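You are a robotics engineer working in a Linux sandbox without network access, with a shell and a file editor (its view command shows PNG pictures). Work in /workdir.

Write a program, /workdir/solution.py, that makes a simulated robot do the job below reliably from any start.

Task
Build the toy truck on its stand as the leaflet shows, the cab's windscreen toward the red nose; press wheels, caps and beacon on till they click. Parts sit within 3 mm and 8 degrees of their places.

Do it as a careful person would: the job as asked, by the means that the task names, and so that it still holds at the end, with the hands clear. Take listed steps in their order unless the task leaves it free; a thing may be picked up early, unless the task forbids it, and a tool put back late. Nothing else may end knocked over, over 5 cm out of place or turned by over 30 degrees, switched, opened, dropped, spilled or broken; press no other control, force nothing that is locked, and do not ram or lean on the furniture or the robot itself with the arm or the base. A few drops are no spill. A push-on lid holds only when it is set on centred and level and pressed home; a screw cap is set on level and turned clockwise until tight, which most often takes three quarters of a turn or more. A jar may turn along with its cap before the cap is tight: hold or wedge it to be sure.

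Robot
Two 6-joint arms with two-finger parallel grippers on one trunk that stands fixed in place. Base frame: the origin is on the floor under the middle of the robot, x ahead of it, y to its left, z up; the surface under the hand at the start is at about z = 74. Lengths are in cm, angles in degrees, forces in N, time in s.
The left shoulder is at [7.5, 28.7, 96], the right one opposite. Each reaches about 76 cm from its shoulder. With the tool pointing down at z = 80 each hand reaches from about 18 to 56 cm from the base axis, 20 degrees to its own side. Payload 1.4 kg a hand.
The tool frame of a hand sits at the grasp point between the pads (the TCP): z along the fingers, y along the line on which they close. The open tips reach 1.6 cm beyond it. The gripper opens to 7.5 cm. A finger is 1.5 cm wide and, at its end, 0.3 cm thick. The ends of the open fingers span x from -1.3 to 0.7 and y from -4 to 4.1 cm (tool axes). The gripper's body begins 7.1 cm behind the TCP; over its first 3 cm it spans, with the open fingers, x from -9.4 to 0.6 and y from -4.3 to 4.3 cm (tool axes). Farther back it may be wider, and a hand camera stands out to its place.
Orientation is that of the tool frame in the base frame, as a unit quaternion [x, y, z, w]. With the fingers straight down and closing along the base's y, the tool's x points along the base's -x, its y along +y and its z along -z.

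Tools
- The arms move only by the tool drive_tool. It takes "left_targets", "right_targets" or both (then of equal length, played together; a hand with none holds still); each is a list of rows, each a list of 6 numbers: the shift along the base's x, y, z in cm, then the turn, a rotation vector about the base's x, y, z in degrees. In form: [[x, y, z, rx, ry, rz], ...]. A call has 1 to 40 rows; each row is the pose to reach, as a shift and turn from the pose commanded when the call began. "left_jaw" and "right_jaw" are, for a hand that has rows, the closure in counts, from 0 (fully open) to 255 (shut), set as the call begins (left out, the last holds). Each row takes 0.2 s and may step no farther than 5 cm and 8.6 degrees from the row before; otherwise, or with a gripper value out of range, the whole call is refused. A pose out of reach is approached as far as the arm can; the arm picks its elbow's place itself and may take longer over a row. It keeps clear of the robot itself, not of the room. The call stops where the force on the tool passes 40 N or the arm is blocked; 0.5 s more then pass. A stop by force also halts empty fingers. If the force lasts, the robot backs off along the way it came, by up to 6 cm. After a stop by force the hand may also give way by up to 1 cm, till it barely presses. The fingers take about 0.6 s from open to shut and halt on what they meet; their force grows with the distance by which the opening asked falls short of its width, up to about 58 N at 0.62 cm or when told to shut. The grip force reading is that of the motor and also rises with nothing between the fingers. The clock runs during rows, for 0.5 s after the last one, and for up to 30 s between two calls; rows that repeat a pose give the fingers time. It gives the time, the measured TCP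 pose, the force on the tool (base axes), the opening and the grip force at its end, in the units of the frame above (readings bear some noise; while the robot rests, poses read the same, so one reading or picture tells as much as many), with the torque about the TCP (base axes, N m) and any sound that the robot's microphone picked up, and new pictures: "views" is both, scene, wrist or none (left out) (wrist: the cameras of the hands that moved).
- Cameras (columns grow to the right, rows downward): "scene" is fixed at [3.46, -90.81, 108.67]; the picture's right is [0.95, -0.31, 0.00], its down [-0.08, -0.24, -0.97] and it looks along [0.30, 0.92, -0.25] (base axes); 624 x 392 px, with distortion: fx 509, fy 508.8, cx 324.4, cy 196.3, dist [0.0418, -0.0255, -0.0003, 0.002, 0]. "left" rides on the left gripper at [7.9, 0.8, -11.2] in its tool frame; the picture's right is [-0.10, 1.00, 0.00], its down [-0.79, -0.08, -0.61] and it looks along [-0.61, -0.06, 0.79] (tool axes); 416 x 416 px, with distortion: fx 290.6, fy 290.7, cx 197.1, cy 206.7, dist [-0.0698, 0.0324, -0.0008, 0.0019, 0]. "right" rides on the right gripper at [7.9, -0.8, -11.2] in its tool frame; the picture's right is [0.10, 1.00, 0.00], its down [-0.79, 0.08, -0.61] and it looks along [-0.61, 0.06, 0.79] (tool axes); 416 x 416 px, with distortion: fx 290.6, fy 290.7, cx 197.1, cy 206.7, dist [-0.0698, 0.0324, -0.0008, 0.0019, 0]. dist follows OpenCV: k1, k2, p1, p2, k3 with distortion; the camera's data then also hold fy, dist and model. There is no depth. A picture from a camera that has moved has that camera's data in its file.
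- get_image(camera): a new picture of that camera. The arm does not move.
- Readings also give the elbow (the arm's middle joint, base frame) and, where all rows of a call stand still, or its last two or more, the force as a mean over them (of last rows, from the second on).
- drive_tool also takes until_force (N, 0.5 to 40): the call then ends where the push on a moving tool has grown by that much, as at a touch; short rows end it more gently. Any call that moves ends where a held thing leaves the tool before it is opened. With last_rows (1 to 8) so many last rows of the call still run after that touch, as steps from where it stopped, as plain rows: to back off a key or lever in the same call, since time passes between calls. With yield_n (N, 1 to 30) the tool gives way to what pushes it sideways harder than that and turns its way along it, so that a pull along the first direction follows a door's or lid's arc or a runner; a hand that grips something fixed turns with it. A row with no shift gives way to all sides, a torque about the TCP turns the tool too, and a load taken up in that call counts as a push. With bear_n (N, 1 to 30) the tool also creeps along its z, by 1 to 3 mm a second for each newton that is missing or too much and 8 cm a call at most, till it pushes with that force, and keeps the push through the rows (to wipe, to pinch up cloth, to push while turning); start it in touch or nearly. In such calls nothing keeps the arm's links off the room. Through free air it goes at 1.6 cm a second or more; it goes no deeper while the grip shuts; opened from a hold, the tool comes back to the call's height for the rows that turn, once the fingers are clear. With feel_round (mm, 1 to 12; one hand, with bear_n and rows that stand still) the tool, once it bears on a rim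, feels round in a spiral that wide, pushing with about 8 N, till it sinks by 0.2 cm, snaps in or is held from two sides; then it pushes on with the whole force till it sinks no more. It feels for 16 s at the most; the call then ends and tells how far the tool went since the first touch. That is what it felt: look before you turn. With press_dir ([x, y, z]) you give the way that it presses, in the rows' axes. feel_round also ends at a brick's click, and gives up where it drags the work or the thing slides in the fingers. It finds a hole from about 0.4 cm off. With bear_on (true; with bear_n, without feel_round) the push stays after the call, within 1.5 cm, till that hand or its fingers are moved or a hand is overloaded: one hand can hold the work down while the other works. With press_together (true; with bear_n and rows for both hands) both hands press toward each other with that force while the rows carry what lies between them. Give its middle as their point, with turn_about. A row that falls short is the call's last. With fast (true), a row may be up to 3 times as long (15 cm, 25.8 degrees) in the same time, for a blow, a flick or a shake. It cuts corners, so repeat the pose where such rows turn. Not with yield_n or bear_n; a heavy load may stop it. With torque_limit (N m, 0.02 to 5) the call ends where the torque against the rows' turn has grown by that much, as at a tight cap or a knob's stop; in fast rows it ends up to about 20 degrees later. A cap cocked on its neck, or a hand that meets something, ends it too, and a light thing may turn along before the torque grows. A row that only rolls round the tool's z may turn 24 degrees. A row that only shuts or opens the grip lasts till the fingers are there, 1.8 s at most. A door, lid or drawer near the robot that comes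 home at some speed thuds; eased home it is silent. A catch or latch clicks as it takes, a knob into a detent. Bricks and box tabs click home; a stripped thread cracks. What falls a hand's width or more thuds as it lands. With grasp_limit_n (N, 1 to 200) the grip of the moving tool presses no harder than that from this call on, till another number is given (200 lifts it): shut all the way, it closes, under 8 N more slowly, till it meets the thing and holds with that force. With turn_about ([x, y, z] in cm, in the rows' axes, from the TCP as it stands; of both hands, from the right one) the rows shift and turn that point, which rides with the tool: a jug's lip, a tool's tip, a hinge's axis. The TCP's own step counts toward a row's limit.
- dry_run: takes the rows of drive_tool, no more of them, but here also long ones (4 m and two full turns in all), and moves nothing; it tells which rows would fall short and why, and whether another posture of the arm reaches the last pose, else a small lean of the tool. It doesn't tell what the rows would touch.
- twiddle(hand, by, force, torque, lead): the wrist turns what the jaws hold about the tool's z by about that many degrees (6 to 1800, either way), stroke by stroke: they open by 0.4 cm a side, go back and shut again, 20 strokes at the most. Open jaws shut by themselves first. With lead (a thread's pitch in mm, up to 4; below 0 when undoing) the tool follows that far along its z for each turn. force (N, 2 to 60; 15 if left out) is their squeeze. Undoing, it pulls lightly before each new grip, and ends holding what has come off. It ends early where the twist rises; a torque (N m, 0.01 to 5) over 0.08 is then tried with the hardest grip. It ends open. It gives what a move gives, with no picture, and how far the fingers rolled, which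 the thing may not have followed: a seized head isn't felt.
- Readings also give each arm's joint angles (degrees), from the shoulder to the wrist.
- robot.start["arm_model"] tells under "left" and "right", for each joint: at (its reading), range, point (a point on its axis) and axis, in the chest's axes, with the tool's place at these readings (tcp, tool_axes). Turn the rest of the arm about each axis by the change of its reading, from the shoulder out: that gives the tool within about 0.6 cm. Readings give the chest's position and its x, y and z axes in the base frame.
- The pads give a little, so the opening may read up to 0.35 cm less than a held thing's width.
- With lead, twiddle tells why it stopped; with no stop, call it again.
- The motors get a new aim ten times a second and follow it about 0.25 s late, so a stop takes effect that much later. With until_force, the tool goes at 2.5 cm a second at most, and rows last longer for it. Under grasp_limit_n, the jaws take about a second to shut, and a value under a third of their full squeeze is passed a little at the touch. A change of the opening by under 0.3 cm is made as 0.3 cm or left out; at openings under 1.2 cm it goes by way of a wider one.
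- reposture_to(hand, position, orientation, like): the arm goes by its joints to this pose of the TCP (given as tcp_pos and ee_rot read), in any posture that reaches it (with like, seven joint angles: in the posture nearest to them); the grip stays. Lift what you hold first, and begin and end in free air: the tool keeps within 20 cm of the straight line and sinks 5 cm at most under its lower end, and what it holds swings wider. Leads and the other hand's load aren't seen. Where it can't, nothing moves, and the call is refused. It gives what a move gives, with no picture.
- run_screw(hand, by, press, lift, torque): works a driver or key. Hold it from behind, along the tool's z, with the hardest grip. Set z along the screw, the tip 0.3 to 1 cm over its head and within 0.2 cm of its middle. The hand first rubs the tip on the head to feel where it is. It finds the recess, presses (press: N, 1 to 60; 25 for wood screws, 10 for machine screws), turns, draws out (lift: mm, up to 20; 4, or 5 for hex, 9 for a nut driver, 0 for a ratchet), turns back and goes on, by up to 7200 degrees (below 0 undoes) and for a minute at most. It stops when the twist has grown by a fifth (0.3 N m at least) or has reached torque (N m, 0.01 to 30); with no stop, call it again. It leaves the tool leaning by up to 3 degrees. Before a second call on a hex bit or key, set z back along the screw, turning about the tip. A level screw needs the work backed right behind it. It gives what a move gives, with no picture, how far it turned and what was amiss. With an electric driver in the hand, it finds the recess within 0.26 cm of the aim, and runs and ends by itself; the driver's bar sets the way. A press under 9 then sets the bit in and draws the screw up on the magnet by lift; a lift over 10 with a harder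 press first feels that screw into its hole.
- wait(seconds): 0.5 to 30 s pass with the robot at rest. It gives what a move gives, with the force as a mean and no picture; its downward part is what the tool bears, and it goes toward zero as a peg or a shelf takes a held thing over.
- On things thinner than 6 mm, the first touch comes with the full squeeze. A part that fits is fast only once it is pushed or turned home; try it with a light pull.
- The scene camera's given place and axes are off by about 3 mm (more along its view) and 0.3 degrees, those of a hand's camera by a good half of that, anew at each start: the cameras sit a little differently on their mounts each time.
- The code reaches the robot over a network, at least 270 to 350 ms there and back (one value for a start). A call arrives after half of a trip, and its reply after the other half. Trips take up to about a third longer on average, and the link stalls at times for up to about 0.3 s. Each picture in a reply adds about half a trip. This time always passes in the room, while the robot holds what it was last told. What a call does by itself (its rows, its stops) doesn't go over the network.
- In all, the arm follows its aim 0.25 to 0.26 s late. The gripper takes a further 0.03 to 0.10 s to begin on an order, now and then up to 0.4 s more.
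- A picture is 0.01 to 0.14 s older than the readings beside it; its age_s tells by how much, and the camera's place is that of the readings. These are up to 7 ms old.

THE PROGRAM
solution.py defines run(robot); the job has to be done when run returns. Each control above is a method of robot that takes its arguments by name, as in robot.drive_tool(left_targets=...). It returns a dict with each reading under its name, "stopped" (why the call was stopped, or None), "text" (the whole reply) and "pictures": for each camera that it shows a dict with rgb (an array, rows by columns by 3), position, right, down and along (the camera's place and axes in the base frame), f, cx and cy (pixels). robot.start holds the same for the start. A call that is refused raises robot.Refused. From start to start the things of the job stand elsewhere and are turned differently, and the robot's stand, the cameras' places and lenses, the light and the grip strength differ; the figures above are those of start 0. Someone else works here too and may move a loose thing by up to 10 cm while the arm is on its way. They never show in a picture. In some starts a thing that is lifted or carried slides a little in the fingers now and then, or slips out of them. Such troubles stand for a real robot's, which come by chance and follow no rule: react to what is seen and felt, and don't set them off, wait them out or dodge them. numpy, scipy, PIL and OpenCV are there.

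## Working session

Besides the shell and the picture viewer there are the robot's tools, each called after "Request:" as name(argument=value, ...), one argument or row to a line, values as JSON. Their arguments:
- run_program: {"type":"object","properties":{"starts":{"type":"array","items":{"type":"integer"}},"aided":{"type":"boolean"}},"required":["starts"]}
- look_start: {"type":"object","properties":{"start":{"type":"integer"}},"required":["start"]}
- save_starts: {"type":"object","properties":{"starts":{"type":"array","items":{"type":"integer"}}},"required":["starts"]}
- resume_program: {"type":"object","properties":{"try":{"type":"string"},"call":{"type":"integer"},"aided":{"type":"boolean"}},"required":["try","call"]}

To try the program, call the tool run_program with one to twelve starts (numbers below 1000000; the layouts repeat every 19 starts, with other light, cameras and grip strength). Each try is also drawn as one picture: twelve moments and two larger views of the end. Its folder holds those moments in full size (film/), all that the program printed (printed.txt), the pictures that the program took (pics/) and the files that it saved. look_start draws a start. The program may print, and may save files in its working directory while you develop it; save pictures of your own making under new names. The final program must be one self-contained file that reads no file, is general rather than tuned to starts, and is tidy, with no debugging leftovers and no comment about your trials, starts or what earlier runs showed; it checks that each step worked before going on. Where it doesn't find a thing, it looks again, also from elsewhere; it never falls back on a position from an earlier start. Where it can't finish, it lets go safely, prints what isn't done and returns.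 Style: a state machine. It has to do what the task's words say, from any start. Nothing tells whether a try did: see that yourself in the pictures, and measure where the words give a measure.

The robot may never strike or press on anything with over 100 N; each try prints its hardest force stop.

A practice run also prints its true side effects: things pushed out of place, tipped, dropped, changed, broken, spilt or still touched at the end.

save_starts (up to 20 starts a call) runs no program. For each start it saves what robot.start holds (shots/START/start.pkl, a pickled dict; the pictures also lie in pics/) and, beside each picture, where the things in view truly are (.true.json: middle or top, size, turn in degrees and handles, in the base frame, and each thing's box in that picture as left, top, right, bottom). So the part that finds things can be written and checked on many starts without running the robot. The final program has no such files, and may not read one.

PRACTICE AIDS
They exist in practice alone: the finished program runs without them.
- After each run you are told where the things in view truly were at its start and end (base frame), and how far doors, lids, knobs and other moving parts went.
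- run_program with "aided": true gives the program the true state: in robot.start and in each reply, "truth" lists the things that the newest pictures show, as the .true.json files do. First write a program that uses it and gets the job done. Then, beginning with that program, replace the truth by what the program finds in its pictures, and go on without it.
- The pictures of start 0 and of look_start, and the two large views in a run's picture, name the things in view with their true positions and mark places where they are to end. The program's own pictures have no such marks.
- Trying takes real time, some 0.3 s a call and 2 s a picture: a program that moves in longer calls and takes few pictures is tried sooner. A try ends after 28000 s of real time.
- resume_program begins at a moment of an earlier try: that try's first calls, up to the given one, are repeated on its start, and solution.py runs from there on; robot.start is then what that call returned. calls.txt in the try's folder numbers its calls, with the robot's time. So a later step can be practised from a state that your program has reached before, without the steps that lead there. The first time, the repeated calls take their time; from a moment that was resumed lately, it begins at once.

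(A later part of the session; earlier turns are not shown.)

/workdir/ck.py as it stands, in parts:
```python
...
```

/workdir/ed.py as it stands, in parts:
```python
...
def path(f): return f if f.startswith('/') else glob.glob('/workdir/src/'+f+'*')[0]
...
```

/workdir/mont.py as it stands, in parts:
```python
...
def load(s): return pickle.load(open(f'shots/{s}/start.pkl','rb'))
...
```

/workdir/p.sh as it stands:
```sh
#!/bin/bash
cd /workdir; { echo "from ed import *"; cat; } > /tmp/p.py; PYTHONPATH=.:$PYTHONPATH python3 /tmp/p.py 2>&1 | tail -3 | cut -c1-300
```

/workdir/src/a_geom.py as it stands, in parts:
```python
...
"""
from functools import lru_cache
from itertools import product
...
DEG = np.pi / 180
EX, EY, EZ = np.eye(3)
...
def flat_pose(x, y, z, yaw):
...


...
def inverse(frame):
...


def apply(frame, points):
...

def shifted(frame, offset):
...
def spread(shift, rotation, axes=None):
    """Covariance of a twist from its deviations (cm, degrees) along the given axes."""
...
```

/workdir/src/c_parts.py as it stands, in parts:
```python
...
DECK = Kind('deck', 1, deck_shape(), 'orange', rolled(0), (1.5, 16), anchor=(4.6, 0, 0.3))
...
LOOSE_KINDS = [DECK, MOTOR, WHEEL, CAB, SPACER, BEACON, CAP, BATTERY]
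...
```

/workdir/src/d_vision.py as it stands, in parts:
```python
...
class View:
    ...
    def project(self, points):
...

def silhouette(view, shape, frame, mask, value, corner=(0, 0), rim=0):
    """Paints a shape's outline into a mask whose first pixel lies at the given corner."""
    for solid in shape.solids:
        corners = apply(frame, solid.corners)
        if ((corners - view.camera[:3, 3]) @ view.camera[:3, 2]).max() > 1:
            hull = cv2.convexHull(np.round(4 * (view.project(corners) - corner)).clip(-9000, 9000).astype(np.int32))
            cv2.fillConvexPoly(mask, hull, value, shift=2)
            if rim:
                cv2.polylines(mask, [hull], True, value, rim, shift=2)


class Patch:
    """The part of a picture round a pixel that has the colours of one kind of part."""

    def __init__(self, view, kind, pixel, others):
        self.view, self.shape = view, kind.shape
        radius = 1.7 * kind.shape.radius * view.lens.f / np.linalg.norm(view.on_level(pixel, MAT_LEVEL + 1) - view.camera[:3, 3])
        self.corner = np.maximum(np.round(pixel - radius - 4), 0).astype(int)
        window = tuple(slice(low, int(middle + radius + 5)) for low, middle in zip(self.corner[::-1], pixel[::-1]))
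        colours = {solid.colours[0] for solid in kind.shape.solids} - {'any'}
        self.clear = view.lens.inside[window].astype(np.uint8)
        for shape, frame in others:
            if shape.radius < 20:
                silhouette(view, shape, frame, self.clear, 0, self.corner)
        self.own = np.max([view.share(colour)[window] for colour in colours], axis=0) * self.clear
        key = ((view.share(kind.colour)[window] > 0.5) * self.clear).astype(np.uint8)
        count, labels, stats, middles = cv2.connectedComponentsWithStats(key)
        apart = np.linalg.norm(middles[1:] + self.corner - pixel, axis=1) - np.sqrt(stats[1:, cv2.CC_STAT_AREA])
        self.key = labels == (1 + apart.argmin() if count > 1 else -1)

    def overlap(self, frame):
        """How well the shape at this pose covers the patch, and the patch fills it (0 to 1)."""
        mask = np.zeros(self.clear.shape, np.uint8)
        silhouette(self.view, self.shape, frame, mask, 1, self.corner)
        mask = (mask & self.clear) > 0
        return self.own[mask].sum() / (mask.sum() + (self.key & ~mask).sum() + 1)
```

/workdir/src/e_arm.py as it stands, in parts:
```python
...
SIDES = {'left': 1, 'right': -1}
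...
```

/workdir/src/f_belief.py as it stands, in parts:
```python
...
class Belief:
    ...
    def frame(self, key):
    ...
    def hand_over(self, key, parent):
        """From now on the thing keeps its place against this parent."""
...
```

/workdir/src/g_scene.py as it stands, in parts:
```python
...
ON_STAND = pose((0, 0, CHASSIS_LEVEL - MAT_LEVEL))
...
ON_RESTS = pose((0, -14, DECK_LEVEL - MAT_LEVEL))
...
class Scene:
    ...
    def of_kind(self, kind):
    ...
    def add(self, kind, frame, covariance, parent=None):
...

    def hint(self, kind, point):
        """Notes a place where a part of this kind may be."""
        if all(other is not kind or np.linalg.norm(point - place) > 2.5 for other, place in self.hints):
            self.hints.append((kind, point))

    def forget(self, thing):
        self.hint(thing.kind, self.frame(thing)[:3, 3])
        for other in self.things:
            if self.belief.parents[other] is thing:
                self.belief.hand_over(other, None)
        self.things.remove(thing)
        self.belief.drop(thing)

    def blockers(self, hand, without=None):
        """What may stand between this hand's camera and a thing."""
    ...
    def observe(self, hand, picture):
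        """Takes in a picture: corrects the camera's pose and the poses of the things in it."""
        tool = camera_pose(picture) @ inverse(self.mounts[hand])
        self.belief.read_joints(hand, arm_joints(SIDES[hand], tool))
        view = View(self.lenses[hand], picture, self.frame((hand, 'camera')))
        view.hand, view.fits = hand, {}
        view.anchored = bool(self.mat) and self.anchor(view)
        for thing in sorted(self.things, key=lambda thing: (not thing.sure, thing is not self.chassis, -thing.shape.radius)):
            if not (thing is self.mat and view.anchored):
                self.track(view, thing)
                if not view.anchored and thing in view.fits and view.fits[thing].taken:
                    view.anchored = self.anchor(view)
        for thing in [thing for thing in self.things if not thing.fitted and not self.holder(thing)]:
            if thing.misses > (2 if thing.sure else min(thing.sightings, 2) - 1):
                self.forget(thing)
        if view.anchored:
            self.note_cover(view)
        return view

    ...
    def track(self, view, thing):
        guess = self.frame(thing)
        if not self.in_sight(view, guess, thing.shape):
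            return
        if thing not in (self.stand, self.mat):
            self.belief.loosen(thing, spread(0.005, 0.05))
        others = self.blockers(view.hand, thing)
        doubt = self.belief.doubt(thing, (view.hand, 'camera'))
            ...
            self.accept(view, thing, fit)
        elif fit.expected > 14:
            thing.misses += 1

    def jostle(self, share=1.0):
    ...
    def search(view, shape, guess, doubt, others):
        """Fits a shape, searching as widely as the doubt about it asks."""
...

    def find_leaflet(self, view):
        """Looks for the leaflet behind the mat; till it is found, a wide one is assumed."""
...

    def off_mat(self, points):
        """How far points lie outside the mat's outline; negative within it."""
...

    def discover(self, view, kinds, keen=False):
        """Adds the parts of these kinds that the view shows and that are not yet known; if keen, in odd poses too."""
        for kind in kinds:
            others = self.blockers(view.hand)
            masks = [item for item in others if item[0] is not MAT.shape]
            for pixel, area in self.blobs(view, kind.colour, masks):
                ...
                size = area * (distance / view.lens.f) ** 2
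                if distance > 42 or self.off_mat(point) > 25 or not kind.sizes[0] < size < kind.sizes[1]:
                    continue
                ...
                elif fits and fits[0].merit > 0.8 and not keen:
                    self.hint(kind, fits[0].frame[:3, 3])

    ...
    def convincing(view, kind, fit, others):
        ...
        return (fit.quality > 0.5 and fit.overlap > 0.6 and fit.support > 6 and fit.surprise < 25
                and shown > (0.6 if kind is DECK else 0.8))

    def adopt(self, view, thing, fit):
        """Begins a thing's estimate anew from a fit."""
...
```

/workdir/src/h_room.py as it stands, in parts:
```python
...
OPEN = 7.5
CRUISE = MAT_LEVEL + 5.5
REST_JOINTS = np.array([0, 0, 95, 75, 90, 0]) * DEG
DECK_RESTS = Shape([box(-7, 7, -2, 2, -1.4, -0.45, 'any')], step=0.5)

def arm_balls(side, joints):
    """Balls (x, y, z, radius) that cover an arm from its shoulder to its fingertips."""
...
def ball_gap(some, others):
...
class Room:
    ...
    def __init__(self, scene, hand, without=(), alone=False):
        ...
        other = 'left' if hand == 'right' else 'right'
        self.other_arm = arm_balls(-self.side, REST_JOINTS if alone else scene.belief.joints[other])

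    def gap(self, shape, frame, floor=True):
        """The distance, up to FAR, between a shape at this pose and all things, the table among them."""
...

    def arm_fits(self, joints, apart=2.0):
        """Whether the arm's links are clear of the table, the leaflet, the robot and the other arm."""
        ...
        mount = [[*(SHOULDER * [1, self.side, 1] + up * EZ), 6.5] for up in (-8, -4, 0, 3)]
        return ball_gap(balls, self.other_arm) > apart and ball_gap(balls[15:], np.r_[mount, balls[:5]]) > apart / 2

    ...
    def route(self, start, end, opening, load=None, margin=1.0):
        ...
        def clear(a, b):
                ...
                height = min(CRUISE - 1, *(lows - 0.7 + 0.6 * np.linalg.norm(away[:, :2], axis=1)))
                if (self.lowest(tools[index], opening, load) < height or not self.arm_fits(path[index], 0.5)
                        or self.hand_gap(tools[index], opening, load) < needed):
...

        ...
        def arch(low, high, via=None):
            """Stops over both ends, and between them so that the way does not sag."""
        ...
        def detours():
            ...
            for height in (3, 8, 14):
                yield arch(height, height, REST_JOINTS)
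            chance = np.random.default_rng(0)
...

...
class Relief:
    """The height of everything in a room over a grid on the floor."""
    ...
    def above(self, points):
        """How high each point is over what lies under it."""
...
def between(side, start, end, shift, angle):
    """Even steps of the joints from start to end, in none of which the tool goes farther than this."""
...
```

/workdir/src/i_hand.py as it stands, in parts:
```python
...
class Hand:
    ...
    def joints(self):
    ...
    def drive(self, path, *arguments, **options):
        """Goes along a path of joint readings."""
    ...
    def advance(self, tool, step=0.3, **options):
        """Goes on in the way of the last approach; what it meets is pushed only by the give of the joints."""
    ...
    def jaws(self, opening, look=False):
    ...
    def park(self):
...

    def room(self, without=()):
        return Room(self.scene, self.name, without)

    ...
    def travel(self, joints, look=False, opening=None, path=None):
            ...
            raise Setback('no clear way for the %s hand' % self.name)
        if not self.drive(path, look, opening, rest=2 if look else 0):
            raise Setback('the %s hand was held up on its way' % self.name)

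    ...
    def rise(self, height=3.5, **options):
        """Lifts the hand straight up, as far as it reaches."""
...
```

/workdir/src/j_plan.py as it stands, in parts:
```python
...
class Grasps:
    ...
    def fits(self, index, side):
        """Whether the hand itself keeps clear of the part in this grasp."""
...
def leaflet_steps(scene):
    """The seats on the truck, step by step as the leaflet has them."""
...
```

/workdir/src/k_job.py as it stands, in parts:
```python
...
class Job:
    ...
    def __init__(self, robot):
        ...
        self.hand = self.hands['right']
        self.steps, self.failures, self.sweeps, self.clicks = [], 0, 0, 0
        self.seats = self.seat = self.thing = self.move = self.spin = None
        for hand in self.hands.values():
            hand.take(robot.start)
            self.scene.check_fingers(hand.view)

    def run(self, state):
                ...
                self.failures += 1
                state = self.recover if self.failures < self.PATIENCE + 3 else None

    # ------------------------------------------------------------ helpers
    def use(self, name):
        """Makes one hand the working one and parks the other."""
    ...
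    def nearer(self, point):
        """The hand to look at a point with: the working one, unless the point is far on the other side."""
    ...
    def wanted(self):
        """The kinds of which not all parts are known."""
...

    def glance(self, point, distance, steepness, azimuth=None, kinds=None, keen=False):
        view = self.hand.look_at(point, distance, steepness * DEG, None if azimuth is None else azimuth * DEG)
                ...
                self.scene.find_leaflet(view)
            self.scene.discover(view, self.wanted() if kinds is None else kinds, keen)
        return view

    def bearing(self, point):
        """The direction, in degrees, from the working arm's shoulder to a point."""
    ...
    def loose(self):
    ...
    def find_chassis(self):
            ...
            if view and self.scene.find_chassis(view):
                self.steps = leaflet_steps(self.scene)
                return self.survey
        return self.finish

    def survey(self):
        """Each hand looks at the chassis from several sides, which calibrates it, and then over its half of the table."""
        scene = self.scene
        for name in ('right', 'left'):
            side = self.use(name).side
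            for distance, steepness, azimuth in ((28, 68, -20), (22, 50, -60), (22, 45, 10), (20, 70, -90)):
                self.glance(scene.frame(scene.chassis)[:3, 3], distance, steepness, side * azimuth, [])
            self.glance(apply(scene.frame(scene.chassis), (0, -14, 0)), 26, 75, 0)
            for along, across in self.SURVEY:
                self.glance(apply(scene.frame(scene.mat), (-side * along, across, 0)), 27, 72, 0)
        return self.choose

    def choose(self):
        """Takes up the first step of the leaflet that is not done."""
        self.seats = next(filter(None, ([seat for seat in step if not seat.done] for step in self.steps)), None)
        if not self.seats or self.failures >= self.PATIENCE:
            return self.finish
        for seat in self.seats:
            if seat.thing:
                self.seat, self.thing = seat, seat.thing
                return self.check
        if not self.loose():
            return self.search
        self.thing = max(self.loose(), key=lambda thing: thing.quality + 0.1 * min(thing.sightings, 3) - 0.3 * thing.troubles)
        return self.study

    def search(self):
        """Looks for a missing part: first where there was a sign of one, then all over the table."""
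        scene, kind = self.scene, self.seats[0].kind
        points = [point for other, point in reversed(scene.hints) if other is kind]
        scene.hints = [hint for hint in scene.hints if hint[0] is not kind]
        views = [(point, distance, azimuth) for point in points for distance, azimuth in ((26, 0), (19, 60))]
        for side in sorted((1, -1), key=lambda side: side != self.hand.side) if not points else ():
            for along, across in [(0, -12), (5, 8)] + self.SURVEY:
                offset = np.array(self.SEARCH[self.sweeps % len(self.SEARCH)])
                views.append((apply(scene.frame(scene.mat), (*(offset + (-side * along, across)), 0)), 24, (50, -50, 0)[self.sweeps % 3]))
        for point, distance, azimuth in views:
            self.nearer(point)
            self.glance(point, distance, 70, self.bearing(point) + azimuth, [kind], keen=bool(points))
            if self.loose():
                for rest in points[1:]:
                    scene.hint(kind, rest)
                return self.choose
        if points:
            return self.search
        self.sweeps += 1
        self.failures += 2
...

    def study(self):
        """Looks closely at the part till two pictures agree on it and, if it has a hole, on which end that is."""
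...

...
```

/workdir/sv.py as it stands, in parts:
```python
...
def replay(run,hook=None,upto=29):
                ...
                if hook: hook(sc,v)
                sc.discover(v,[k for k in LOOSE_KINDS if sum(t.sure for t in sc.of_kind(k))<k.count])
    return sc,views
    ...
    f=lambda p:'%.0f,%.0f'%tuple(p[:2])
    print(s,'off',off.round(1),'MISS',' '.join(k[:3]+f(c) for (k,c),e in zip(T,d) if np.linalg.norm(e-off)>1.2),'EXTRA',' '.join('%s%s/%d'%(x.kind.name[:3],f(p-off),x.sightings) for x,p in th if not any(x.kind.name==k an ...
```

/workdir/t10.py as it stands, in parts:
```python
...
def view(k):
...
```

View /workdir/v/a.png

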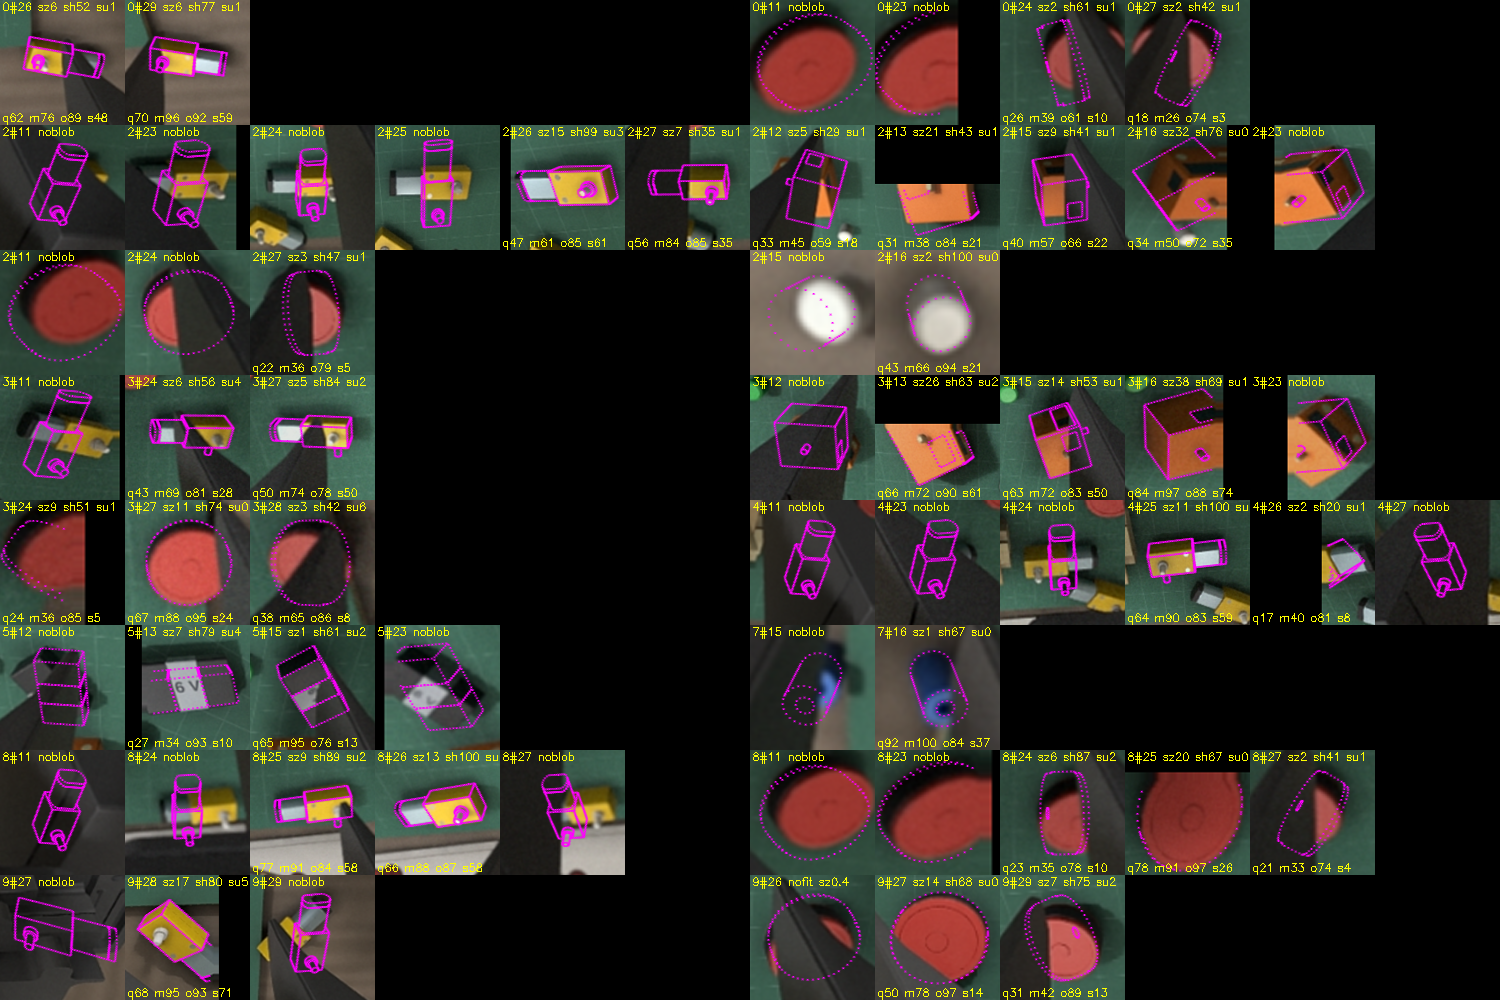

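```bash
cd /workdir; cat src/j_plan.py
```

```text
# ---------------------------------------------------------------- choosing grasps

class Grasps:
    """The ways to take one kind of part, as poses of the tool in the part's frame.

    A pinch is the axis that the fingers close on, the part's width along it, the middle and half size
    of the face or line that the fingers can touch, the spots on it to aim at, and a cost.
    """

    def __init__(self, kind, pinches):
        self.shape, self.fitting = kind.shape, {}
        rows = []
        for axis, width, middle, half, aims, cost in pinches:
            grid = np.stack(np.meshgrid(*(np.linspace(-h, h, 1 + int(12 * h)) for h in half)), axis=-1).reshape(-1, 3)
            for sense, angle in product((1,) if kind.spun else (1, -1), np.arange(0, 360, 5) * DEG):
                rotation = axes_from(sense * axis, turn(axis, angle) @ np.roll(axis, 1))
                for aim, bite in product(aims, (-0.2, 0.1, 0.35, 0.65, 1.0, 1.5)):
                    offset = np.array([-0.04 - 0.15 * bite, 0, 1.6 - bite]) - aim @ rotation
                    x, _, z = (grid @ rotation + offset).T
                    held = (x < 0.43) & (z < 1.45) & (x > -0.45 - 0.76 * (1.6 - z))
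                    cover = np.hypot(np.ptp(x[held]), np.ptp(z[held])) if held.any() else 0
                    if cover > 0.4 and (bite > 0.3 or not kind.spun or abs(rotation[2, 2]) > 0.5):
                        rows.append((pose(middle - rotation @ offset, rotation), width,
                                     cost + 0.8 * ramp(cover, 1.3, 0.4) + 0.3 * ramp(bite, 1.0, -0.2)))
        self.frames, self.widths, self.costs = (np.array(column) for column in zip(*rows))

    def fits(self, index, side):
        """Whether the hand itself keeps clear of the part in this grasp."""
        if (index, side) not in self.fitting:
            points = apply(inverse(self.frames[index]), self.shape.cloud)
            hand = hand_shape(side, round(self.widths[index] + 0.4, 1))
            self.fitting[index, side] = hand.distance(points).min() > 0.1
        return self.fitting[index, side]


MIDDLE = np.zeros(3)
SIGHT = unit([-7.9, 0, 11.2])
PINCHES = {
    MOTOR: [(EX, 6.3, MIDDLE, (0, 0.9, 0.7), [MIDDLE], 0), (EZ, 1.86, 0.5 * EX, (0.9, 1.1, 0), [MIDDLE], 0),
            (EY, 2.2, 0.9 * EX, (1.4, 0, 0.9), [MIDDLE], 0)],
    WHEEL: [(EY, 4.2, MIDDLE, (0, 0, 0.6), [MIDDLE, 0.35 * EZ], 0)],
    SPACER: [(EY, 1.3, MIDDLE, (0, 0, 1.15), [0.45 * EZ, -0.45 * EZ], 0)],
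    CAP: [(EY, 1.3, MIDDLE, (0, 0, 0.7), [MIDDLE], 0)],
    BEACON: [(EY, 1.6, MIDDLE, (0, 0, 0.9), [MIDDLE], 0)],
    DECK: [(EY, 5.6, np.array([along, 0, -0.2]), (2, 0, 0.2), [MIDDLE], 0.15 * abs(along)) for along in (0, -4, 4)],
    BATTERY: [(EX, 4.6, MIDDLE, (0, 1.3, 0.8), [0.2 * EZ], 0), (EY, 2.6, MIDDLE, (2, 0, 0.8), [0.2 * EZ], 0)],
    CAB: [(EX, 4.0, MIDDLE, (0, 2, 1.8), [0.3 * EZ], 0), (EY, 4.6, MIDDLE, (1.8, 0, 1.8), [0.3 * EZ], 0)],
}


@lru_cache(maxsize=None)
def grasps_of(kind):
    return Grasps(kind, PINCHES[kind])


@lru_cache(maxsize=200)
def hand_points(side, opening):
    """A few points at the hand's extremes, and more that cover it."""
    shape = hand_shape(side, opening)
    cloud = shape.cloud[shape.cloud[:, 2] > -14]
    cells = np.round(cloud / np.where(cloud[:, 2:] > -1.5, 0.45, 1.6))
    leans = np.array([[np.sin(angle), across, np.cos(angle)] for angle in (-1.1, -0.3, 0.3, 1.1) for across in (-0.2, 0.2)])
    extremes = shape.corners[np.unique((shape.corners @ leans.T).argmax(axis=0))]
    return extremes, cloud[np.unique(cells, axis=0, return_index=True)[1]]


def lookalikes(kind, frame, spins=24):
    """The poses in which a part takes up the same room; the first has a round part's y axis level."""
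    if not kind.spun:
        return [frame @ pose(rotation=turn(EZ, angle * DEG)) for angle in range(0, 360, kind.period)]
    level = np.arctan2(frame[2, 1], frame[2, 0])
    flips = [np.eye(3), turn(EY, np.pi)] if kind.period == 180 else [np.eye(3)]
    return [frame @ pose(rotation=turn(EZ, level + 2 * np.pi * k / spins) @ flip) for flip in flips for k in range(spins)]


class Stand:
    """What each grasp costs one hand at each of some places of a part.

    A place has poses that are alike, and offsets along which the hand comes and goes. The costs
    are first guessed from the relief and put right, when one is wanted, by an exact check.
    """

    def __init__(self, room, relief, kind, places, gape, usable):
        self.room, self.grasps, self.gape = room, grasps_of(kind), gape
        self.offsets = [offsets for _, offsets in places]
        self.frames = np.array([frame for frames, _ in places for frame in frames])
        self.bounds = np.cumsum([0] + [len(frames) for frames, _ in places])
        self.costs = np.full((len(self.frames), len(self.grasps.frames)), np.inf, np.float32)
        self.checked = set()
        downward = self.frames[:, 2, :3] @ self.grasps.frames[:, :3, 2].T < -0.45
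        for width in np.unique(self.grasps.widths):
            rows, columns = np.nonzero(downward & (self.grasps.widths == width) & usable)
            tools = self.frames[rows] @ self.grasps.frames[columns]
            extremes, cover = hand_points(room.side, self.opening(width))
            keep = self.clearance(relief, tools, extremes) > 0.1
            rows, columns, tools = rows[keep], columns[keep], tools[keep]
            free = joint_room(room.scene.belief.joints_for(room.hand, tools))
            keep = free > 3 * DEG
            rows, columns, tools, free = rows[keep], columns[keep], tools[keep], free[keep]
            gaps = self.clearance(relief, tools, cover)
            self.costs[rows, columns] = (np.where(gaps > 0.1, 1.2 * ramp(gaps, 0.55, 0.1), np.inf) + ramp(free, 16 * DEG, 3 * DEG)
                                         + 1.5 * (1 + tools[:, 2, 2]) + 2 * np.abs(tools[:, 2, 1]) + self.grasps.costs[columns] / 2)
        self.best = np.minimum.reduceat(self.costs, self.bounds[:-1], axis=0)

    @staticmethod
    def clearance(relief, tools, points):
        return relief.above(points @ tools[:, :3, :3].transpose(0, 2, 1) + tools[:, None, :3, 3]).min(axis=1, initial=9)

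    def opening(self, width):
        return round(min(width + self.gape, OPEN), 1)

    def row(self, place, grasp):
        return self.bounds[place] + self.costs[self.bounds[place]:self.bounds[place + 1], grasp].argmin()

    def frame(self, place, grasp):
        return self.frames[self.row(place, grasp)]

    def confirm(self, place, grasp):
        """Checks the best pose for this place and grasp, and tells whether its cost stands."""
        row = self.row(place, grasp)
        if (row, grasp) in self.checked:
            return True
        self.checked.add((row, grasp))
        if not self.grasps.fits(grasp, self.room.side):
            self.costs[:, grasp] = self.best[:, grasp] = np.inf
            return False
        tool, gap, belief = self.frames[row] @ self.grasps.frames[grasp], np.inf, self.room.scene.belief
        for offset in self.offsets[place]:
            solve = belief.joints_near if offset is self.offsets[place][-1] else belief.joints_for
            joints = solve(self.room.hand, shifted(tool, offset))
            if joint_room(joints) < 2 * DEG or not self.room.arm_fits(joints):
                gap = -1
            if gap > 0:
                opening = self.opening(self.grasps.widths[grasp])
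                gap = min(gap, self.room.hand_gap(belief.tool_at(self.room.hand, joints), opening))
        extra = 0.6 * ramp(gap, 0.3, 0.05) if gap > 0.05 else np.inf
        self.costs[row, grasp] += extra
        self.best[place, grasp] = self.costs[self.bounds[place]:self.bounds[place + 1], grasp].min()
        return extra < 0.15


class Move:
    """One carry of a part by one hand: to a seat, or else to a rest on the mat."""

    def __init__(self, start, end, place, grasp, cost):
        self.hand, self.cost, self.place = start.room.hand, cost, place
        self.source, self.target = start.frame(0, grasp), end.frame(place, grasp)
        self.grasp, self.width = start.grasps.frames[grasp], start.grasps.widths[grasp]
        self.opening, self.seat, self.lean = start.opening(self.width), None, 0.0


class Planner:
    """Finds how to bring a part to one of its seats, by way of a rest on the mat if need be."""

    LIFT = [np.zeros(3), 1.5 * EZ, 3.5 * EZ]
    REGRASP = 1.5

    def __init__(self, scene, thing, seats, failures=0):
        self.scene, self.thing, self.kind = scene, thing, thing.kind
        self.rooms = [Room(scene, hand, [thing], alone=True) for hand in SIDES]
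        self.relief = Relief(self.rooms[0])
        self.ends = [(seat, lean) for seat in seats for lean in seat.leans]
        self.goals = self.stands([(lookalikes(self.kind, seat.pose(seat.short, lean)), seat.way_in())
                                  for seat, lean in self.ends], 0.5)
        chance = np.random.default_rng(failures)
        for goal in self.goals:
            rises = goal.frames[:, 2, :3] @ (goal.grasps.frames[:, :3, :3] @ -SIGHT).T
            goal.costs += 7 * ramp(np.arcsin(rises.clip(-1, 1)), 42 * DEG, 12 * DEG)
            goal.costs += np.repeat([abs(lean) / (5 * DEG) for _, lean in self.ends], np.diff(goal.bounds))[:, None]
            goal.costs += min(0.3 * failures, 1.5) * chance.random((len(goal.costs), 1), np.float32)
            goal.costs += min(0.3 * failures, 1.5) * chance.random(goal.costs.shape[1], np.float32)
            goal.best = np.minimum.reduceat(goal.costs, goal.bounds[:-1], axis=0)

    def stands(self, places, gape, usable=True):
        return [Stand(room, self.relief, self.kind, places, gape, usable) for room in self.rooms]

    def spots(self):
        """Free places on the mat, well apart from one another."""
        mat = self.scene.frame(self.scene.mat)
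        x, y = np.meshgrid(np.arange(MAT_BOX[0] + 4, MAT_BOX[1] - 3.9, 1.5), np.arange(MAT_BOX[2] + 4, MAT_BOX[3] - 3.9, 1.5))
        points = apply(mat, np.c_[x.ravel(), y.ravel(), np.zeros(x.size)])
        taken = self.rooms[0].cloud[(self.rooms[0].cloud[:, 2] > MAT_LEVEL + 0.3) & (self.rooms[0].cloud[:, 2] < MAT_LEVEL + 12)]
        covered = np.r_[taken, apply(mat, MAT_CELLS[self.scene.cover > 0.45])]
        free = np.minimum(*(cKDTree(some[:, :2]).query(points[:, :2])[0] + more for some, more in ((taken, 0), (covered, 0.7))))
        free[self.relief.above(points) < -0.3] = 0
        spots = []
        while len(spots) < 8 and free.max() > self.kind.shape.radius + 1:
            spots.append(points[free.argmax()])
            free[np.linalg.norm(points - spots[-1], axis=1) < 7] = 0
        return spots

    def rests(self):
        """Poses in which the part may be let go on the mat, each with the pose that it settles in."""
        result = []
        for spot in self.spots():
            for rest, height, yaws in self.kind.rests[:3]:
                leans = (0, -15, 15) if self.kind is MOTOR and abs(rest[2, 2]) < 0.5 else (0,)
                for yaw in yaws:
                    spins = 2 if len(yaws) > 1 else 24
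                    settled = lookalikes(self.kind, pose(spot + height * EZ, turn(EZ, yaw) @ rest), spins)
                    for lean in leans:
                        rotation = turn(EZ, yaw) @ rest @ turn(EX, lean * DEG)
                        clear = 0.08 - (self.kind.shape.corners @ rotation[2]).min()
                        result.append((lookalikes(self.kind, pose(spot + clear * EZ, rotation), spins), settled, abs(lean) / 50))
        return result

    @staticmethod
    def cheapest(starts, ends, onward=0.0, limit=400):
        """The best move from a start to an end that is clear of everything, or None."""
        for _ in range(limit):
            totals = np.array([start.best + end.best + np.reshape(onward, (-1, 1)) for start, end in zip(starts, ends)])
            arm, place, grasp = np.unravel_index(totals.argmin(), totals.shape)
            if not np.isfinite(totals[arm, place, grasp]):
                return None
            if starts[arm].confirm(0, grasp) and ends[arm].confirm(place, grasp):
                return Move(starts[arm], ends[arm], place, grasp, totals[arm, place, grasp])
        return None

    def plan(self):
        """The next move for the part, or None."""
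        here = [(lookalikes(self.kind, self.scene.frame(self.thing)), self.LIFT)]
        for gape, depth in ((1.2, 1), (0.6, 1), (0.8, 2)):
            starts = self.stands(here, gape)
            direct = self.cheapest(starts, self.goals)
            if direct:
                direct.seat, direct.lean = self.ends[direct.place]
            moves = [direct] if direct and direct.cost < 3 else [direct, self.by_rests(starts, depth)]
            if any(moves):
                return min(filter(None, moves), key=lambda move: move.cost)
        return None

    def by_rests(self, starts, depth):
        """The first move of the best way to a seat over this many rests, or None."""
        rests = self.rests()
        takes = np.isfinite([start.best[0] for start in starts]).any(axis=0)
        gives = np.isfinite([goal.best.min(axis=0) for goal in self.goals]).any(axis=0)
        if not rests or not takes.any() or not gives.any():
            return None
        downs = self.stands([(frames, self.LIFT) for frames, _, _ in rests], 0.8, takes | (depth > 1))
        ups = self.stands([(frames, self.LIFT) for _, frames, _ in rests], 1.2, gives | (depth > 1))
        here = self.scene.frame(self.thing)[:3, 3]
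        toll = self.REGRASP + np.array([cost + 0.01 * np.linalg.norm(frames[0][:3, 3] - here) for frames, _, cost in rests])
        for _ in range(300):
            ends, onward, stages = self.goals, np.zeros(len(self.ends)), []
            for _ in range(depth):
                totals = np.array([up.best + (end.best + onward[:, None]).min(axis=0) for up, end in zip(ups, ends)])
                stages.append((ends, onward, totals))
                ends, onward = downs, toll + totals.min(axis=(0, 2))
            move = self.cheapest(starts, downs, onward)
            if move is None or self.goes_on(move.place, ups, stages):
                return move
        return None

    @staticmethod
    def goes_on(place, ups, stages):
        """Checks the best moves that would follow from a rest."""
        for ends, onward, totals in reversed(stages):
            arm, grasp = np.unravel_index(totals[:, place].argmin(), totals[:, place].shape)
            source, place = place, (ends[arm].best[:, grasp] + onward).argmin()
            if not (ends[arm].confirm(place, grasp) and ups[arm].confirm(source, grasp)):
                return False
        return True


class Seat:
    """The place of a part on the thing in another seat. The part goes in along -z of its base.

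    These are distances from home: it meets the mouth at stroke, is pushed toward each of the stages, and rests
    at short when it is let go.
    """

    WAYS = {CHASSIS: (0, (), 0), MOTOR: (0.6, (0.12, -0.08), 0), WHEEL: (0.92, (0.35, -0.15), 0.2),
            SPACER: (3.5, (2.9, 1.6, 0.3), 0.3), DECK: (1.2, (0.6, 0.15), 0.15), CAP: (0.8, (0.25, 0.08), 0.2),
            BATTERY: (0.5, (0.0,), 0), CAB: (0.5, (0.0,), 0), BEACON: (0.75, (0.22, 0.08), 0.2)}

    def __init__(self, scene, kind, base, frame):
        self.scene, self.kind, self.base, self.frame = scene, kind, base, frame
        self.stroke, self.stages, self.short = self.WAYS[kind]
        self.push_fit = kind in HOLLOW
        self.leans = np.array([0, -5, 5, -9, 9, -13, 13] if kind is MOTOR else [0]) * DEG
        self.thing, self.done, self.clicked, self.presses = None, False, False, 0

    @property
    def inward(self):
        return -self.scene.frame(self.base.thing)[:3, 2]

    def pose(self, short=0.0, lean=0.0):
        """The part's pose this far short of home; a motor may lean in its cradle, on one long edge."""
        frame = self.scene.frame(self.base.thing) @ self.frame @ pose(rotation=turn(EX, lean))
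        return shifted(frame, -(short + 0.85 * abs(lean)) * self.inward)

    def way_in(self):
        mouth = -(self.stroke - self.short + 1.0) * self.inward
        return [np.zeros(3), mouth, mouth + 1.5 * EZ]

    def left(self, frame):
        """How far a part at this pose is short of home."""
        return (self.pose()[:3, 3] - frame[:3, 3]) @ self.inward

    def holds(self, frame):
        """Whether a part at this pose is in the seat, if not yet pressed home."""
        home = self.pose()
        aside = np.linalg.norm(np.cross(frame[:3, 3] - home[:3, 3], self.inward))
        if self.kind.spun:
            tilt = np.arcsin(min(np.linalg.norm(np.cross(frame[:3, 2], home[:3, 2])), 1))
        else:
            tilt = min(np.linalg.norm(twist_between(alike, home)[3:]) for alike in lookalikes(self.kind, frame))
        loose = self.push_fit and not self.clicked
        return (aside < (0.4 if loose else 0.27) and self.left(frame) < (0.65 if loose else 0.22)
                and tilt < (15 if loose else 9 if self.kind.spun else 5) * DEG)


def leaflet_steps(scene):
    """The seats on the truck, step by step as the leaflet has them."""
    stand = Seat(scene, CHASSIS, None, None)
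    stand.thing = scene.chassis
    motors = [Seat(scene, MOTOR, stand, pose((4.15 * sx, 2.65 * sy, 1.1), axes_from(-sx * sy * EZ, sy * EY)))
              for sx, sy in CORNERS]
    wheels = [Seat(scene, WHEEL, motor, pose((AXLE_X, 0, 2.11))) for motor in motors]
    spacers = [Seat(scene, SPACER, stand, pose((POST_X * sx, POST_Y * sy, 1.15))) for sx, sy in CORNERS]
    deck = Seat(scene, DECK, stand, pose((0, 0, 2.7)))
    caps = [Seat(scene, CAP, stand, pose((POST_X * sx, POST_Y * sy, 3.4))) for sx, sy in CORNERS]
    battery = Seat(scene, BATTERY, deck, pose((-3.6, 0, 0.8)))
    cab = Seat(scene, CAB, deck, pose((4.6, 0, 1.8)))
    beacon = Seat(scene, BEACON, cab, pose((0, 0, 2.7)))
    return [motors, wheels, spacers, [deck], caps, [battery], [cab], [beacon]]


FINGERTIPS = np.array([-0.04, 0, 1.6])


def squeezing_poses(seat):
    """Poses of the tool, with costs, from which its fingers press a wheel and its motor together."""
    motor = seat.scene.frame(seat.base.thing)
    for sense, lean, roll in product((1, -1), np.arange(-60, 61, 5) * DEG, np.arange(-16, 17, 2) * DEG):
        rotation = turn(motor[:3, 0], roll) @ axes_from(sense * motor[:3, 2], -EZ) @ turn(EY, lean)
        tips = apply(motor, (AXLE_X, 0, 1.1)) + (0.3 - 0.4 * abs(lean)) * rotation[:, 2]
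        yield pose(tips - rotation @ FINGERTIPS, rotation), abs(lean) + abs(roll) / (5 * DEG)


def pressing_poses(seat):
    """Poses of the tool, with costs, in which its shut fingertips rest on top of a part."""
    top = apply(seat.pose(seat.short), (0, 0, seat.kind.shape.half[2]))
    for yaw, lean, roll in product(np.arange(0, 360, 15) * DEG, np.arange(-40, 41, 10) * DEG, np.arange(-30, 31, 10) * DEG):
        rotation = turn(EZ, yaw) @ turn(EX, roll) @ turn(EY, lean) @ DOWN
        corner = FINGERTIPS - np.array([0.6, 0.27, 0]) * np.clip(8 * rotation[2], -1, 1)
        yield pose(top - rotation @ corner, rotation), 0.5 * np.hypot(lean, roll) + 0.1 * np.hypot(*(rotation @ (WRIST_TO_TCP + 5 * EZ))[:2])


def best_pose(scene, poses, opening, without, working):
    """The hand and the pose, out of these, that are clear of everything and cost least."""
    tools, costs = (np.array(column) for column in zip(*poses))
    ranked = []
    for hand in SIDES:
        room = Room(scene, hand, without, alone=True)
        free = np.minimum(*(joint_room(scene.belief.joints_for(hand, tools + pose(up * EZ) - np.eye(4))) for up in (0, 2)))
        totals = costs + ramp(free, 16 * DEG, 0) + 0.3 * (hand != working)
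        ranked += [(totals[index], room, tools[index]) for index in np.flatnonzero(free > 1.5 * DEG)]
    best = np.inf, None, None
    for total, room, tool in sorted(ranked, key=lambda item: item[0]):
        if total < best[0] and room.arm_fits(scene.belief.joints_for(room.hand, tool)):
            gap = min(room.hand_gap(shifted(tool, up * EZ), opening) for up in (0, 1.5, 3))
            if gap > 0.03 and total + ramp(gap, 0.4, 0) < best[0]:
                best = total + ramp(gap, 0.4, 0), room.hand, tool
    if not best[1]:
        raise Setback('no room to press the part home')
    return best[1:]
```

```bash
cd /workdir; export OMP_NUM_THREADS=1 OPENBLAS_NUM_THREADS=1; ./p.sh <<'E'
# silhouettes clipped at the camera
between('d_vision','''def silhouette(''','''class Patch:''','''def silhouette(view, shape, frame, mask, value, corner=(0, 0), rim=0):
    """Paints a shape's outline into a mask whose first pixel lies at the given corner."""
    for solid in shape.solids:
        corners = apply(frame, solid.corners)
        depths = (corners - view.camera[:3, 3]) @ view.camera[:3, 2] - 2
        front, back = corners[depths > 0], corners[depths <= 0]
        if len(front):
            shares = depths[depths > 0, None] / (depths[depths > 0, None] - depths[depths <= 0])
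            cuts = front[:, None] + shares[..., None] * (back - front[:, None])
            pixels = view.project(np.r_[front, cuts.reshape(-1, 3)]) - corner
            hull = cv2.convexHull(np.round(4 * pixels).astype(np.int32))
            cv2.fillConvexPoly(mask, hull, value, shift=2)
            if rim:
                cv2.polylines(mask, [hull], True, value, rim, shift=2)


''')
sub('d_vision','''        return self.own[mask].sum() / (mask.sum() + (self.key & ~mask).sum() + 1)''','''        return self.own[mask].sum() / (mask.sum() + (self.key & ~mask).sum() + 1)

    def filling(self, frame):
        """The share of what shows of the shape at this pose that has its colours."""
        mask = np.zeros(self.clear.shape, np.uint8)
        silhouette(self.view, self.shape, frame, mask, 1, self.corner)
        mask = (mask & self.clear) > 0
        return (self.own[mask].sum() + 20) / (mask.sum() + 20)''')
sub('d_vision','''        self.corner = np.maximum(np.round(pixel - radius - 4), 0).astype(int)
''','''        pixel = np.clip(pixel, 0, np.array(view.lens.size) - 1)
        self.corner = np.maximum(np.round(pixel - radius - 4), 0).astype(int)
''')
sub('g_scene','''        elif fit.expected > 14:
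            thing.misses += 1
''','''        elif fit.expected > 14 and thing.kind in LOOSE_KINDS:
            patch = Patch(view, thing.kind, view.project(apply(guess, thing.kind.anchor)), others)
            thing.misses += 1 if patch.filling(guess) < 0.55 else 0.3
''')
sub('g_scene','''            if thing.misses > (2 if thing.sure else min(thing.sightings, 2) - 1):''','''            if thing.misses > (2.5 if thing.sure else min(thing.sightings, 2) - 0.1):''')
sub('g_scene','''                and shown > (0.6 if kind is DECK else 0.8))''','''                and shown > (0.6 if kind is DECK or fit.merit > 1.45 and fit.support > 20 else 0.8))''')
between('g_scene','''    def hint(self''','''        for other in self.things:
            if self.belief.parents[other] is thing:''','''    def hint(self, kind, point, merit):
        """Notes a place where a part of this kind may be."""
        near = [hint for hint in self.hints if hint[0] is kind and np.linalg.norm(point - hint[1]) < 2.5]
        if all(merit > hint[2] for hint in near):
            self.hints = [hint for hint in self.hints if not any(hint is other for other in near)] + [(kind, point, merit)]

    def take_hint(self, kinds, reach):
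        """The likeliest place for a part of one of these kinds, up to this far off the mat, or None."""
        known = [(thing.shape, inverse(self.frame(thing))) for thing in self.things if thing.sightings > 1 and not thing.fitted]
        hints = [hint for hint in self.hints if hint[0] in kinds and self.off_mat(hint[1]) < reach
                 and all(shape.distance(apply(back, [hint[1]]))[0] > 0.5 for shape, back in known)]
        best = max(hints, key=lambda hint: hint[2] - 0.03 * max(self.off_mat(hint[1]), 0), default=None)
        self.hints = [hint for hint in self.hints if hint is not best]
        return best

    def forget(self, thing):
        self.hint(thing.kind, self.frame(thing)[:3, 3], 1.0 + thing.sure)
''')
sub('g_scene','''                    self.hint(kind, fits[0].frame[:3, 3])''','''                    self.hint(kind, fits[0].frame[:3, 3], fits[0].merit)''')
sub('g_scene','''    def discover(self, view, kinds, keen=False):
        """Adds the parts of these kinds that the view shows and that are not yet known; if keen, in odd poses too."""''','''    def discover(self, view, kinds, reach, keen=False):
        """Adds the parts of these kinds that the view shows within reach of the mat; if keen, in odd poses too."""''')
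sub('g_scene','self.off_mat(point) > 25 or','self.off_mat(point) > reach or')
sub('g_scene','''    def find_leaflet(self, view):''','''    def find_deck(self, view):
        """Looks for the deck on its rests."""
        rests, others = self.frame(self.mat) @ ON_RESTS, self.blockers(view.hand)
        own = spread([0.5, 0.5, 0.05], [1, 1, 3])
        doubt = own + self.belief.doubt(self.mat, (view.hand, 'camera'))
        guesses = [rests @ flat_pose(0, 0, 0, yaw) for yaw in (0, np.pi)]
        fit, guess = max(((self.search(view, DECK.shape, guess, doubt, others), guess) for guess in guesses),
                         key=lambda item: item[0].support)
        if fit.quality > 0.45 and fit.support > 60 and fit.surprise < 25:
            fit.guess, fit.own = guess, own
            self.adopt(view, self.add(DECK, guess, own), fit)

    def find_leaflet(self, view):''')
sub('g_scene','''        for kind in kinds:
            others = self.blockers(view.hand)
''','''        if DECK in kinds and not self.of_kind(DECK):
            self.find_deck(view)
        for kind in kinds:
            others = self.blockers(view.hand)
''')
# parking
sub('h_room','''REST_JOINTS = np.array([0, 0, 95, 75, 90, 0]) * DEG
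''','''HIGH_JOINTS = np.array([0, 0, 95, 75, 90, 0]) * DEG
REST_JOINTS = np.array([-35, -5, 98, 77, 90, 0]) * DEG
''')
sub('h_room','yield arch(height, height, REST_JOINTS)','yield arch(height, height, HIGH_JOINTS)')
sub('h_room','def arm_fits(self, joints, apart=2.0):','def arm_fits(self, joints, spare=1.5):')
sub('h_room','''        return ball_gap(balls, self.other_arm) > apart and ball_gap(balls[15:], np.r_[mount, balls[:5]]) > apart / 2''',
'''        return (ball_gap(balls, self.other_arm) > self.apart + spare
                and ball_gap(balls[15:], np.r_[mount, balls[:5]]) > 0.25 + spare / 2)''')
sub('h_room','not self.arm_fits(path[index], 0.5)','not self.arm_fits(path[index], 0)')
sub('h_room','''        self.other_arm = arm_balls(-self.side, REST_JOINTS if alone else scene.belief.joints[other])
''','''        self.other_arm = arm_balls(-self.side, REST_JOINTS if alone else scene.belief.joints[other])
        self.apart = min(5.5, ball_gap(arm_balls(self.side, scene.belief.joints[hand]), self.other_arm) - 0.3)
''')
sub('i_hand','''        if not self.drive(path, look, opening, rest=2 if look else 0):
            raise''','''        path = np.r_[[self.joints], path]
        if not self.drive(path[1:], look, opening, rest=2 if look else 0):
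            passed = np.linalg.norm(path - self.joints, axis=1).argmin()
            self.drive(path[max(passed - 1, 0)::-1][:4])
            raise''')
# job
sub('k_job','''        self.steps, self.failures, self.sweeps, self.clicks = [], 0, 0, 0
''','''        self.steps, self.tour = [], []
        self.failures = self.sweeps = self.clicks = self.follows = 0
''')
sub('k_job','''                state = self.recover if self.failures < self.PATIENCE + 3 else None
''','''                state = self.recover if self.failures < self.PATIENCE + 3 else self.finish
''')
sub('k_job','''            self.scene.discover(view, self.wanted() if kinds is None else kinds, keen)
''','''            self.scene.discover(view, self.wanted() if kinds is None else kinds, self.reach(), keen)
''')
sub('k_job','''    def glance(self''','''    def reach(self):
        """How far off the mat parts are looked for."""
        return 9 + 6 * self.sweeps

    def glance(self''')
between('k_job','''                self.steps = leaflet_steps(self.scene)''','''    def choose(self):''','''                self.steps = leaflet_steps(self.scene)
                self.tour = list(self.first_tour())
                return self.survey
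        return self.finish

    def first_tour(self):
        """Each hand looks at the chassis from several sides, which calibrates it, and then over its half of the table."""
        for name in ('right', 'left'):
            side = SIDES[name]
            for distance, steepness, azimuth in ((28, 68, -20), (22, 50, -60), (22, 45, 10), (20, 70, -90)):
                yield name, ON_STAND[:3, 3], distance, steepness, side * azimuth, []
            yield name, ON_RESTS[:3, 3], 26, 75, 0
            for along, across in self.SURVEY:
                yield name, (-side * along, across, 0), 27, 72, 0

    def survey(self):
        """Takes the pictures of the first tour, and then looks again where a part that is still missing showed in part."""
        scene = self.scene
        while self.tour:
            name, point, *sight = self.tour.pop(0)
            self.use(name)
            self.glance(apply(scene.frame(scene.mat), point), *sight)
        while self.follows < 10:
            self.follows += 1
            hint = scene.take_hint([kind for kind in LOOSE_KINDS if len(scene.of_kind(kind)) < kind.count], self.reach())
            if hint:
                self.nearer(hint[1])
                self.glance(hint[1], 24, 70, self.bearing(hint[1]))
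        return self.choose

''')
sub('k_job','''        """Takes up the first step of the leaflet that is not done."""
''','''        """Takes up the first step of the leaflet that is not done."""
        if self.tour:
            return self.survey
''')
between('k_job','''    def search(self):''','''    def study(self):''','''    def search(self):
        """Looks for a missing part: first where there was a sign of one, then all over the table."""
        scene, kind = self.scene, self.seats[0].kind
        hint = scene.take_hint([kind], self.reach())
        if hint:
            views = [(hint[1], 24, 0), (hint[1], 19, 60), (hint[1], 19, -60)]
        else:
            offset = np.array(self.SEARCH[self.sweeps % len(self.SEARCH)])
            views = [(apply(scene.frame(scene.mat), (*(offset + (-side * along, across)), 0)), 24, (50, -50, 0)[self.sweeps % 3])
                     for side in (self.hand.side, -self.hand.side) for along, across in [(0, -12), (5, 8)] + self.SURVEY]
            self.sweeps += 1
            self.failures += 2
        for point, distance, azimuth in views:
            self.nearer(point)
            self.glance(point, distance, 70, self.bearing(point) + azimuth, [kind], keen=bool(hint))
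            if self.loose():
                break
        return self.choose

''')
sub('k_job','''        for hand in self.hands.values():
            hand.park()
        return None''','''        for hand in sorted(self.hands.values(), key=lambda hand: hand is not self.hand):
            with suppress(Setback):
                if hand.load:
                    hand.set_down()
            for _ in range(3):
                with suppress(Setback):
                    hand.park()
                    break
                with suppress(Setback):
                    hand.rise()
        return None''')
sub('i_hand','''    def room(self''','''    def set_down(self):
        """Lowers the held thing onto what lies under it, and lets go."""
        height = Relief(self.room()).above(apply(self.scene.frame(self.load), self.load.shape.cloud)).min()
        self.advance(shifted(self.tool, -height * EZ), 0.7)
        self.scene.belief.hand_over(self.load, None)
        self.load = None
        self.jaws(min(self.opening + 0.8, OPEN))
        self.rise()

    def room(self''')
sub('a_geom','from functools import','from contextlib import suppress\nfrom functools import')
E
sed -i 's/for k in LOOSE_KINDS if sum(t.sure for t in sc.of_kind(k))<k.count\])/for k in LOOSE_KINDS if sum(t.sure for t in sc.of_kind(k))<k.count],9)/' sv.py
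sed -i "s/,'hints',len(sc.hints))/,'hints',' '.join('%s%s:%.1f'%(h[0].name[:3],f(h[1]),h[2]) for h in iter(lambda:sc.take_hint([k for k in LOOSE_KINDS if len(sc.of_kind(k))<k.count],9),None)))/" sv.py
head -20 src/a_geom.py; time (python3 sv.py 016 0 2 3 4 > /tmp/a.txt &  python3 sv.py 016 5 6 7 8 9 > /tmp/b.txt; wait); cat /tmp/a.txt /tmp/b.txt
```

```text
"""Builds the toy truck on its stand, step by step as the leaflet shows.

Lengths are in cm, angles in radians unless a name says degrees, and poses are 4 x 4 matrices.
"""
from contextlib import suppress
from functools import lru_cache
from itertools import product

import cv2
import numpy as np
from scipy.optimize import least_squares
from scipy.spatial import ConvexHull, cKDTree
from scipy.spatial.transform import Rotation

# ---------------------------------------------------------------- geometry

DEG = np.pi / 180
EX, EY, EZ = np.eye(3)


0 off [ 0.3 -1.1 -0. ] MISS mot37,27 mot45,12 mot55,33 mot50,14 whe27,22 whe24,11 whe36,35 whe36,16 cap56,-10 EXTRA cap41,-35/3 bea27,-40/2 cap35,-37/2 mot37,29/5 whe24,13/2 whe27,23/2 mot45,14/3 mot50,16/3 mot56,35/1 hints whe35,16:1.3 whe36,35:1.3 cap50,-21:1.0 cap19,-18:1.0 cap56,-11:0.9
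2 off [-0.1 -1.6 -0. ] MISS spa25,-29 spa20,-34 spa39,-42 dec24,-8 cab33,-29 bat44,-32 whe31,11 cap39,-26 cap39,-38 spa19,-16 cap25,-47 EXTRA dec24,-7/6 spa19,-14/2 spa21,-32/3 spa39,-40/4 cap39,-36/3 bea33,-38/3 spa19,-16/1 hints cab33,-31:1.6 cap25,-47:1.4 cap39,-25:1.2 whe22,4:1.1 whe30,8:1.0 bat44,-32:1.0 cap22,-21:1.0 whe31,11:1.0 bat23,-18:1.0
3 off [ 0.   0.2 -0. ] MISS  EXTRA bea29,-25/2 cap26,-24/4 cap25,-35/1 hints 
4 off [ 0.2  0.  -0. ] MISS  EXTRA cap22,-19/4 bea45,-32/6 hints cap42,-46:1.4 cap51,8:1.3 cap33,-46:1.3 cap19,-20:1.0 cap23,-23:0.9
5 off [ 0.2 -0.3 -0. ] MISS  EXTRA bea44,-24/4 cap35,-23/3 cap58,-32/4 cap49,-33/3 hints 
6 off [ 0.2 -0.2 -0. ] MISS  EXTRA cap54,-20/4 cap54,-29/3 bea35,-23/2 hints 
7 off [-0.   0.2 -0. ] MISS  EXTRA cap19,-26/2 cap24,-24/3 bea21,-38/1 hints 
8 off [ 0.1  0.5 -0. ] MISS  EXTRA cap30,-15/4 cap30,-28/2 bea35,-40/1 cap42,-35/3 hints 
9 off [ 0.3 -0.1 -0. ] MISS mot50,44 whe51,27 EXTRA cap39,8/4 bea47,-27/3 cap56,-25/2 cap40,-33/1 mot50,43/2 hints whe52,27:1.5
real	0m52.272s
user	1m35.923s
sys	0m1.338s
```

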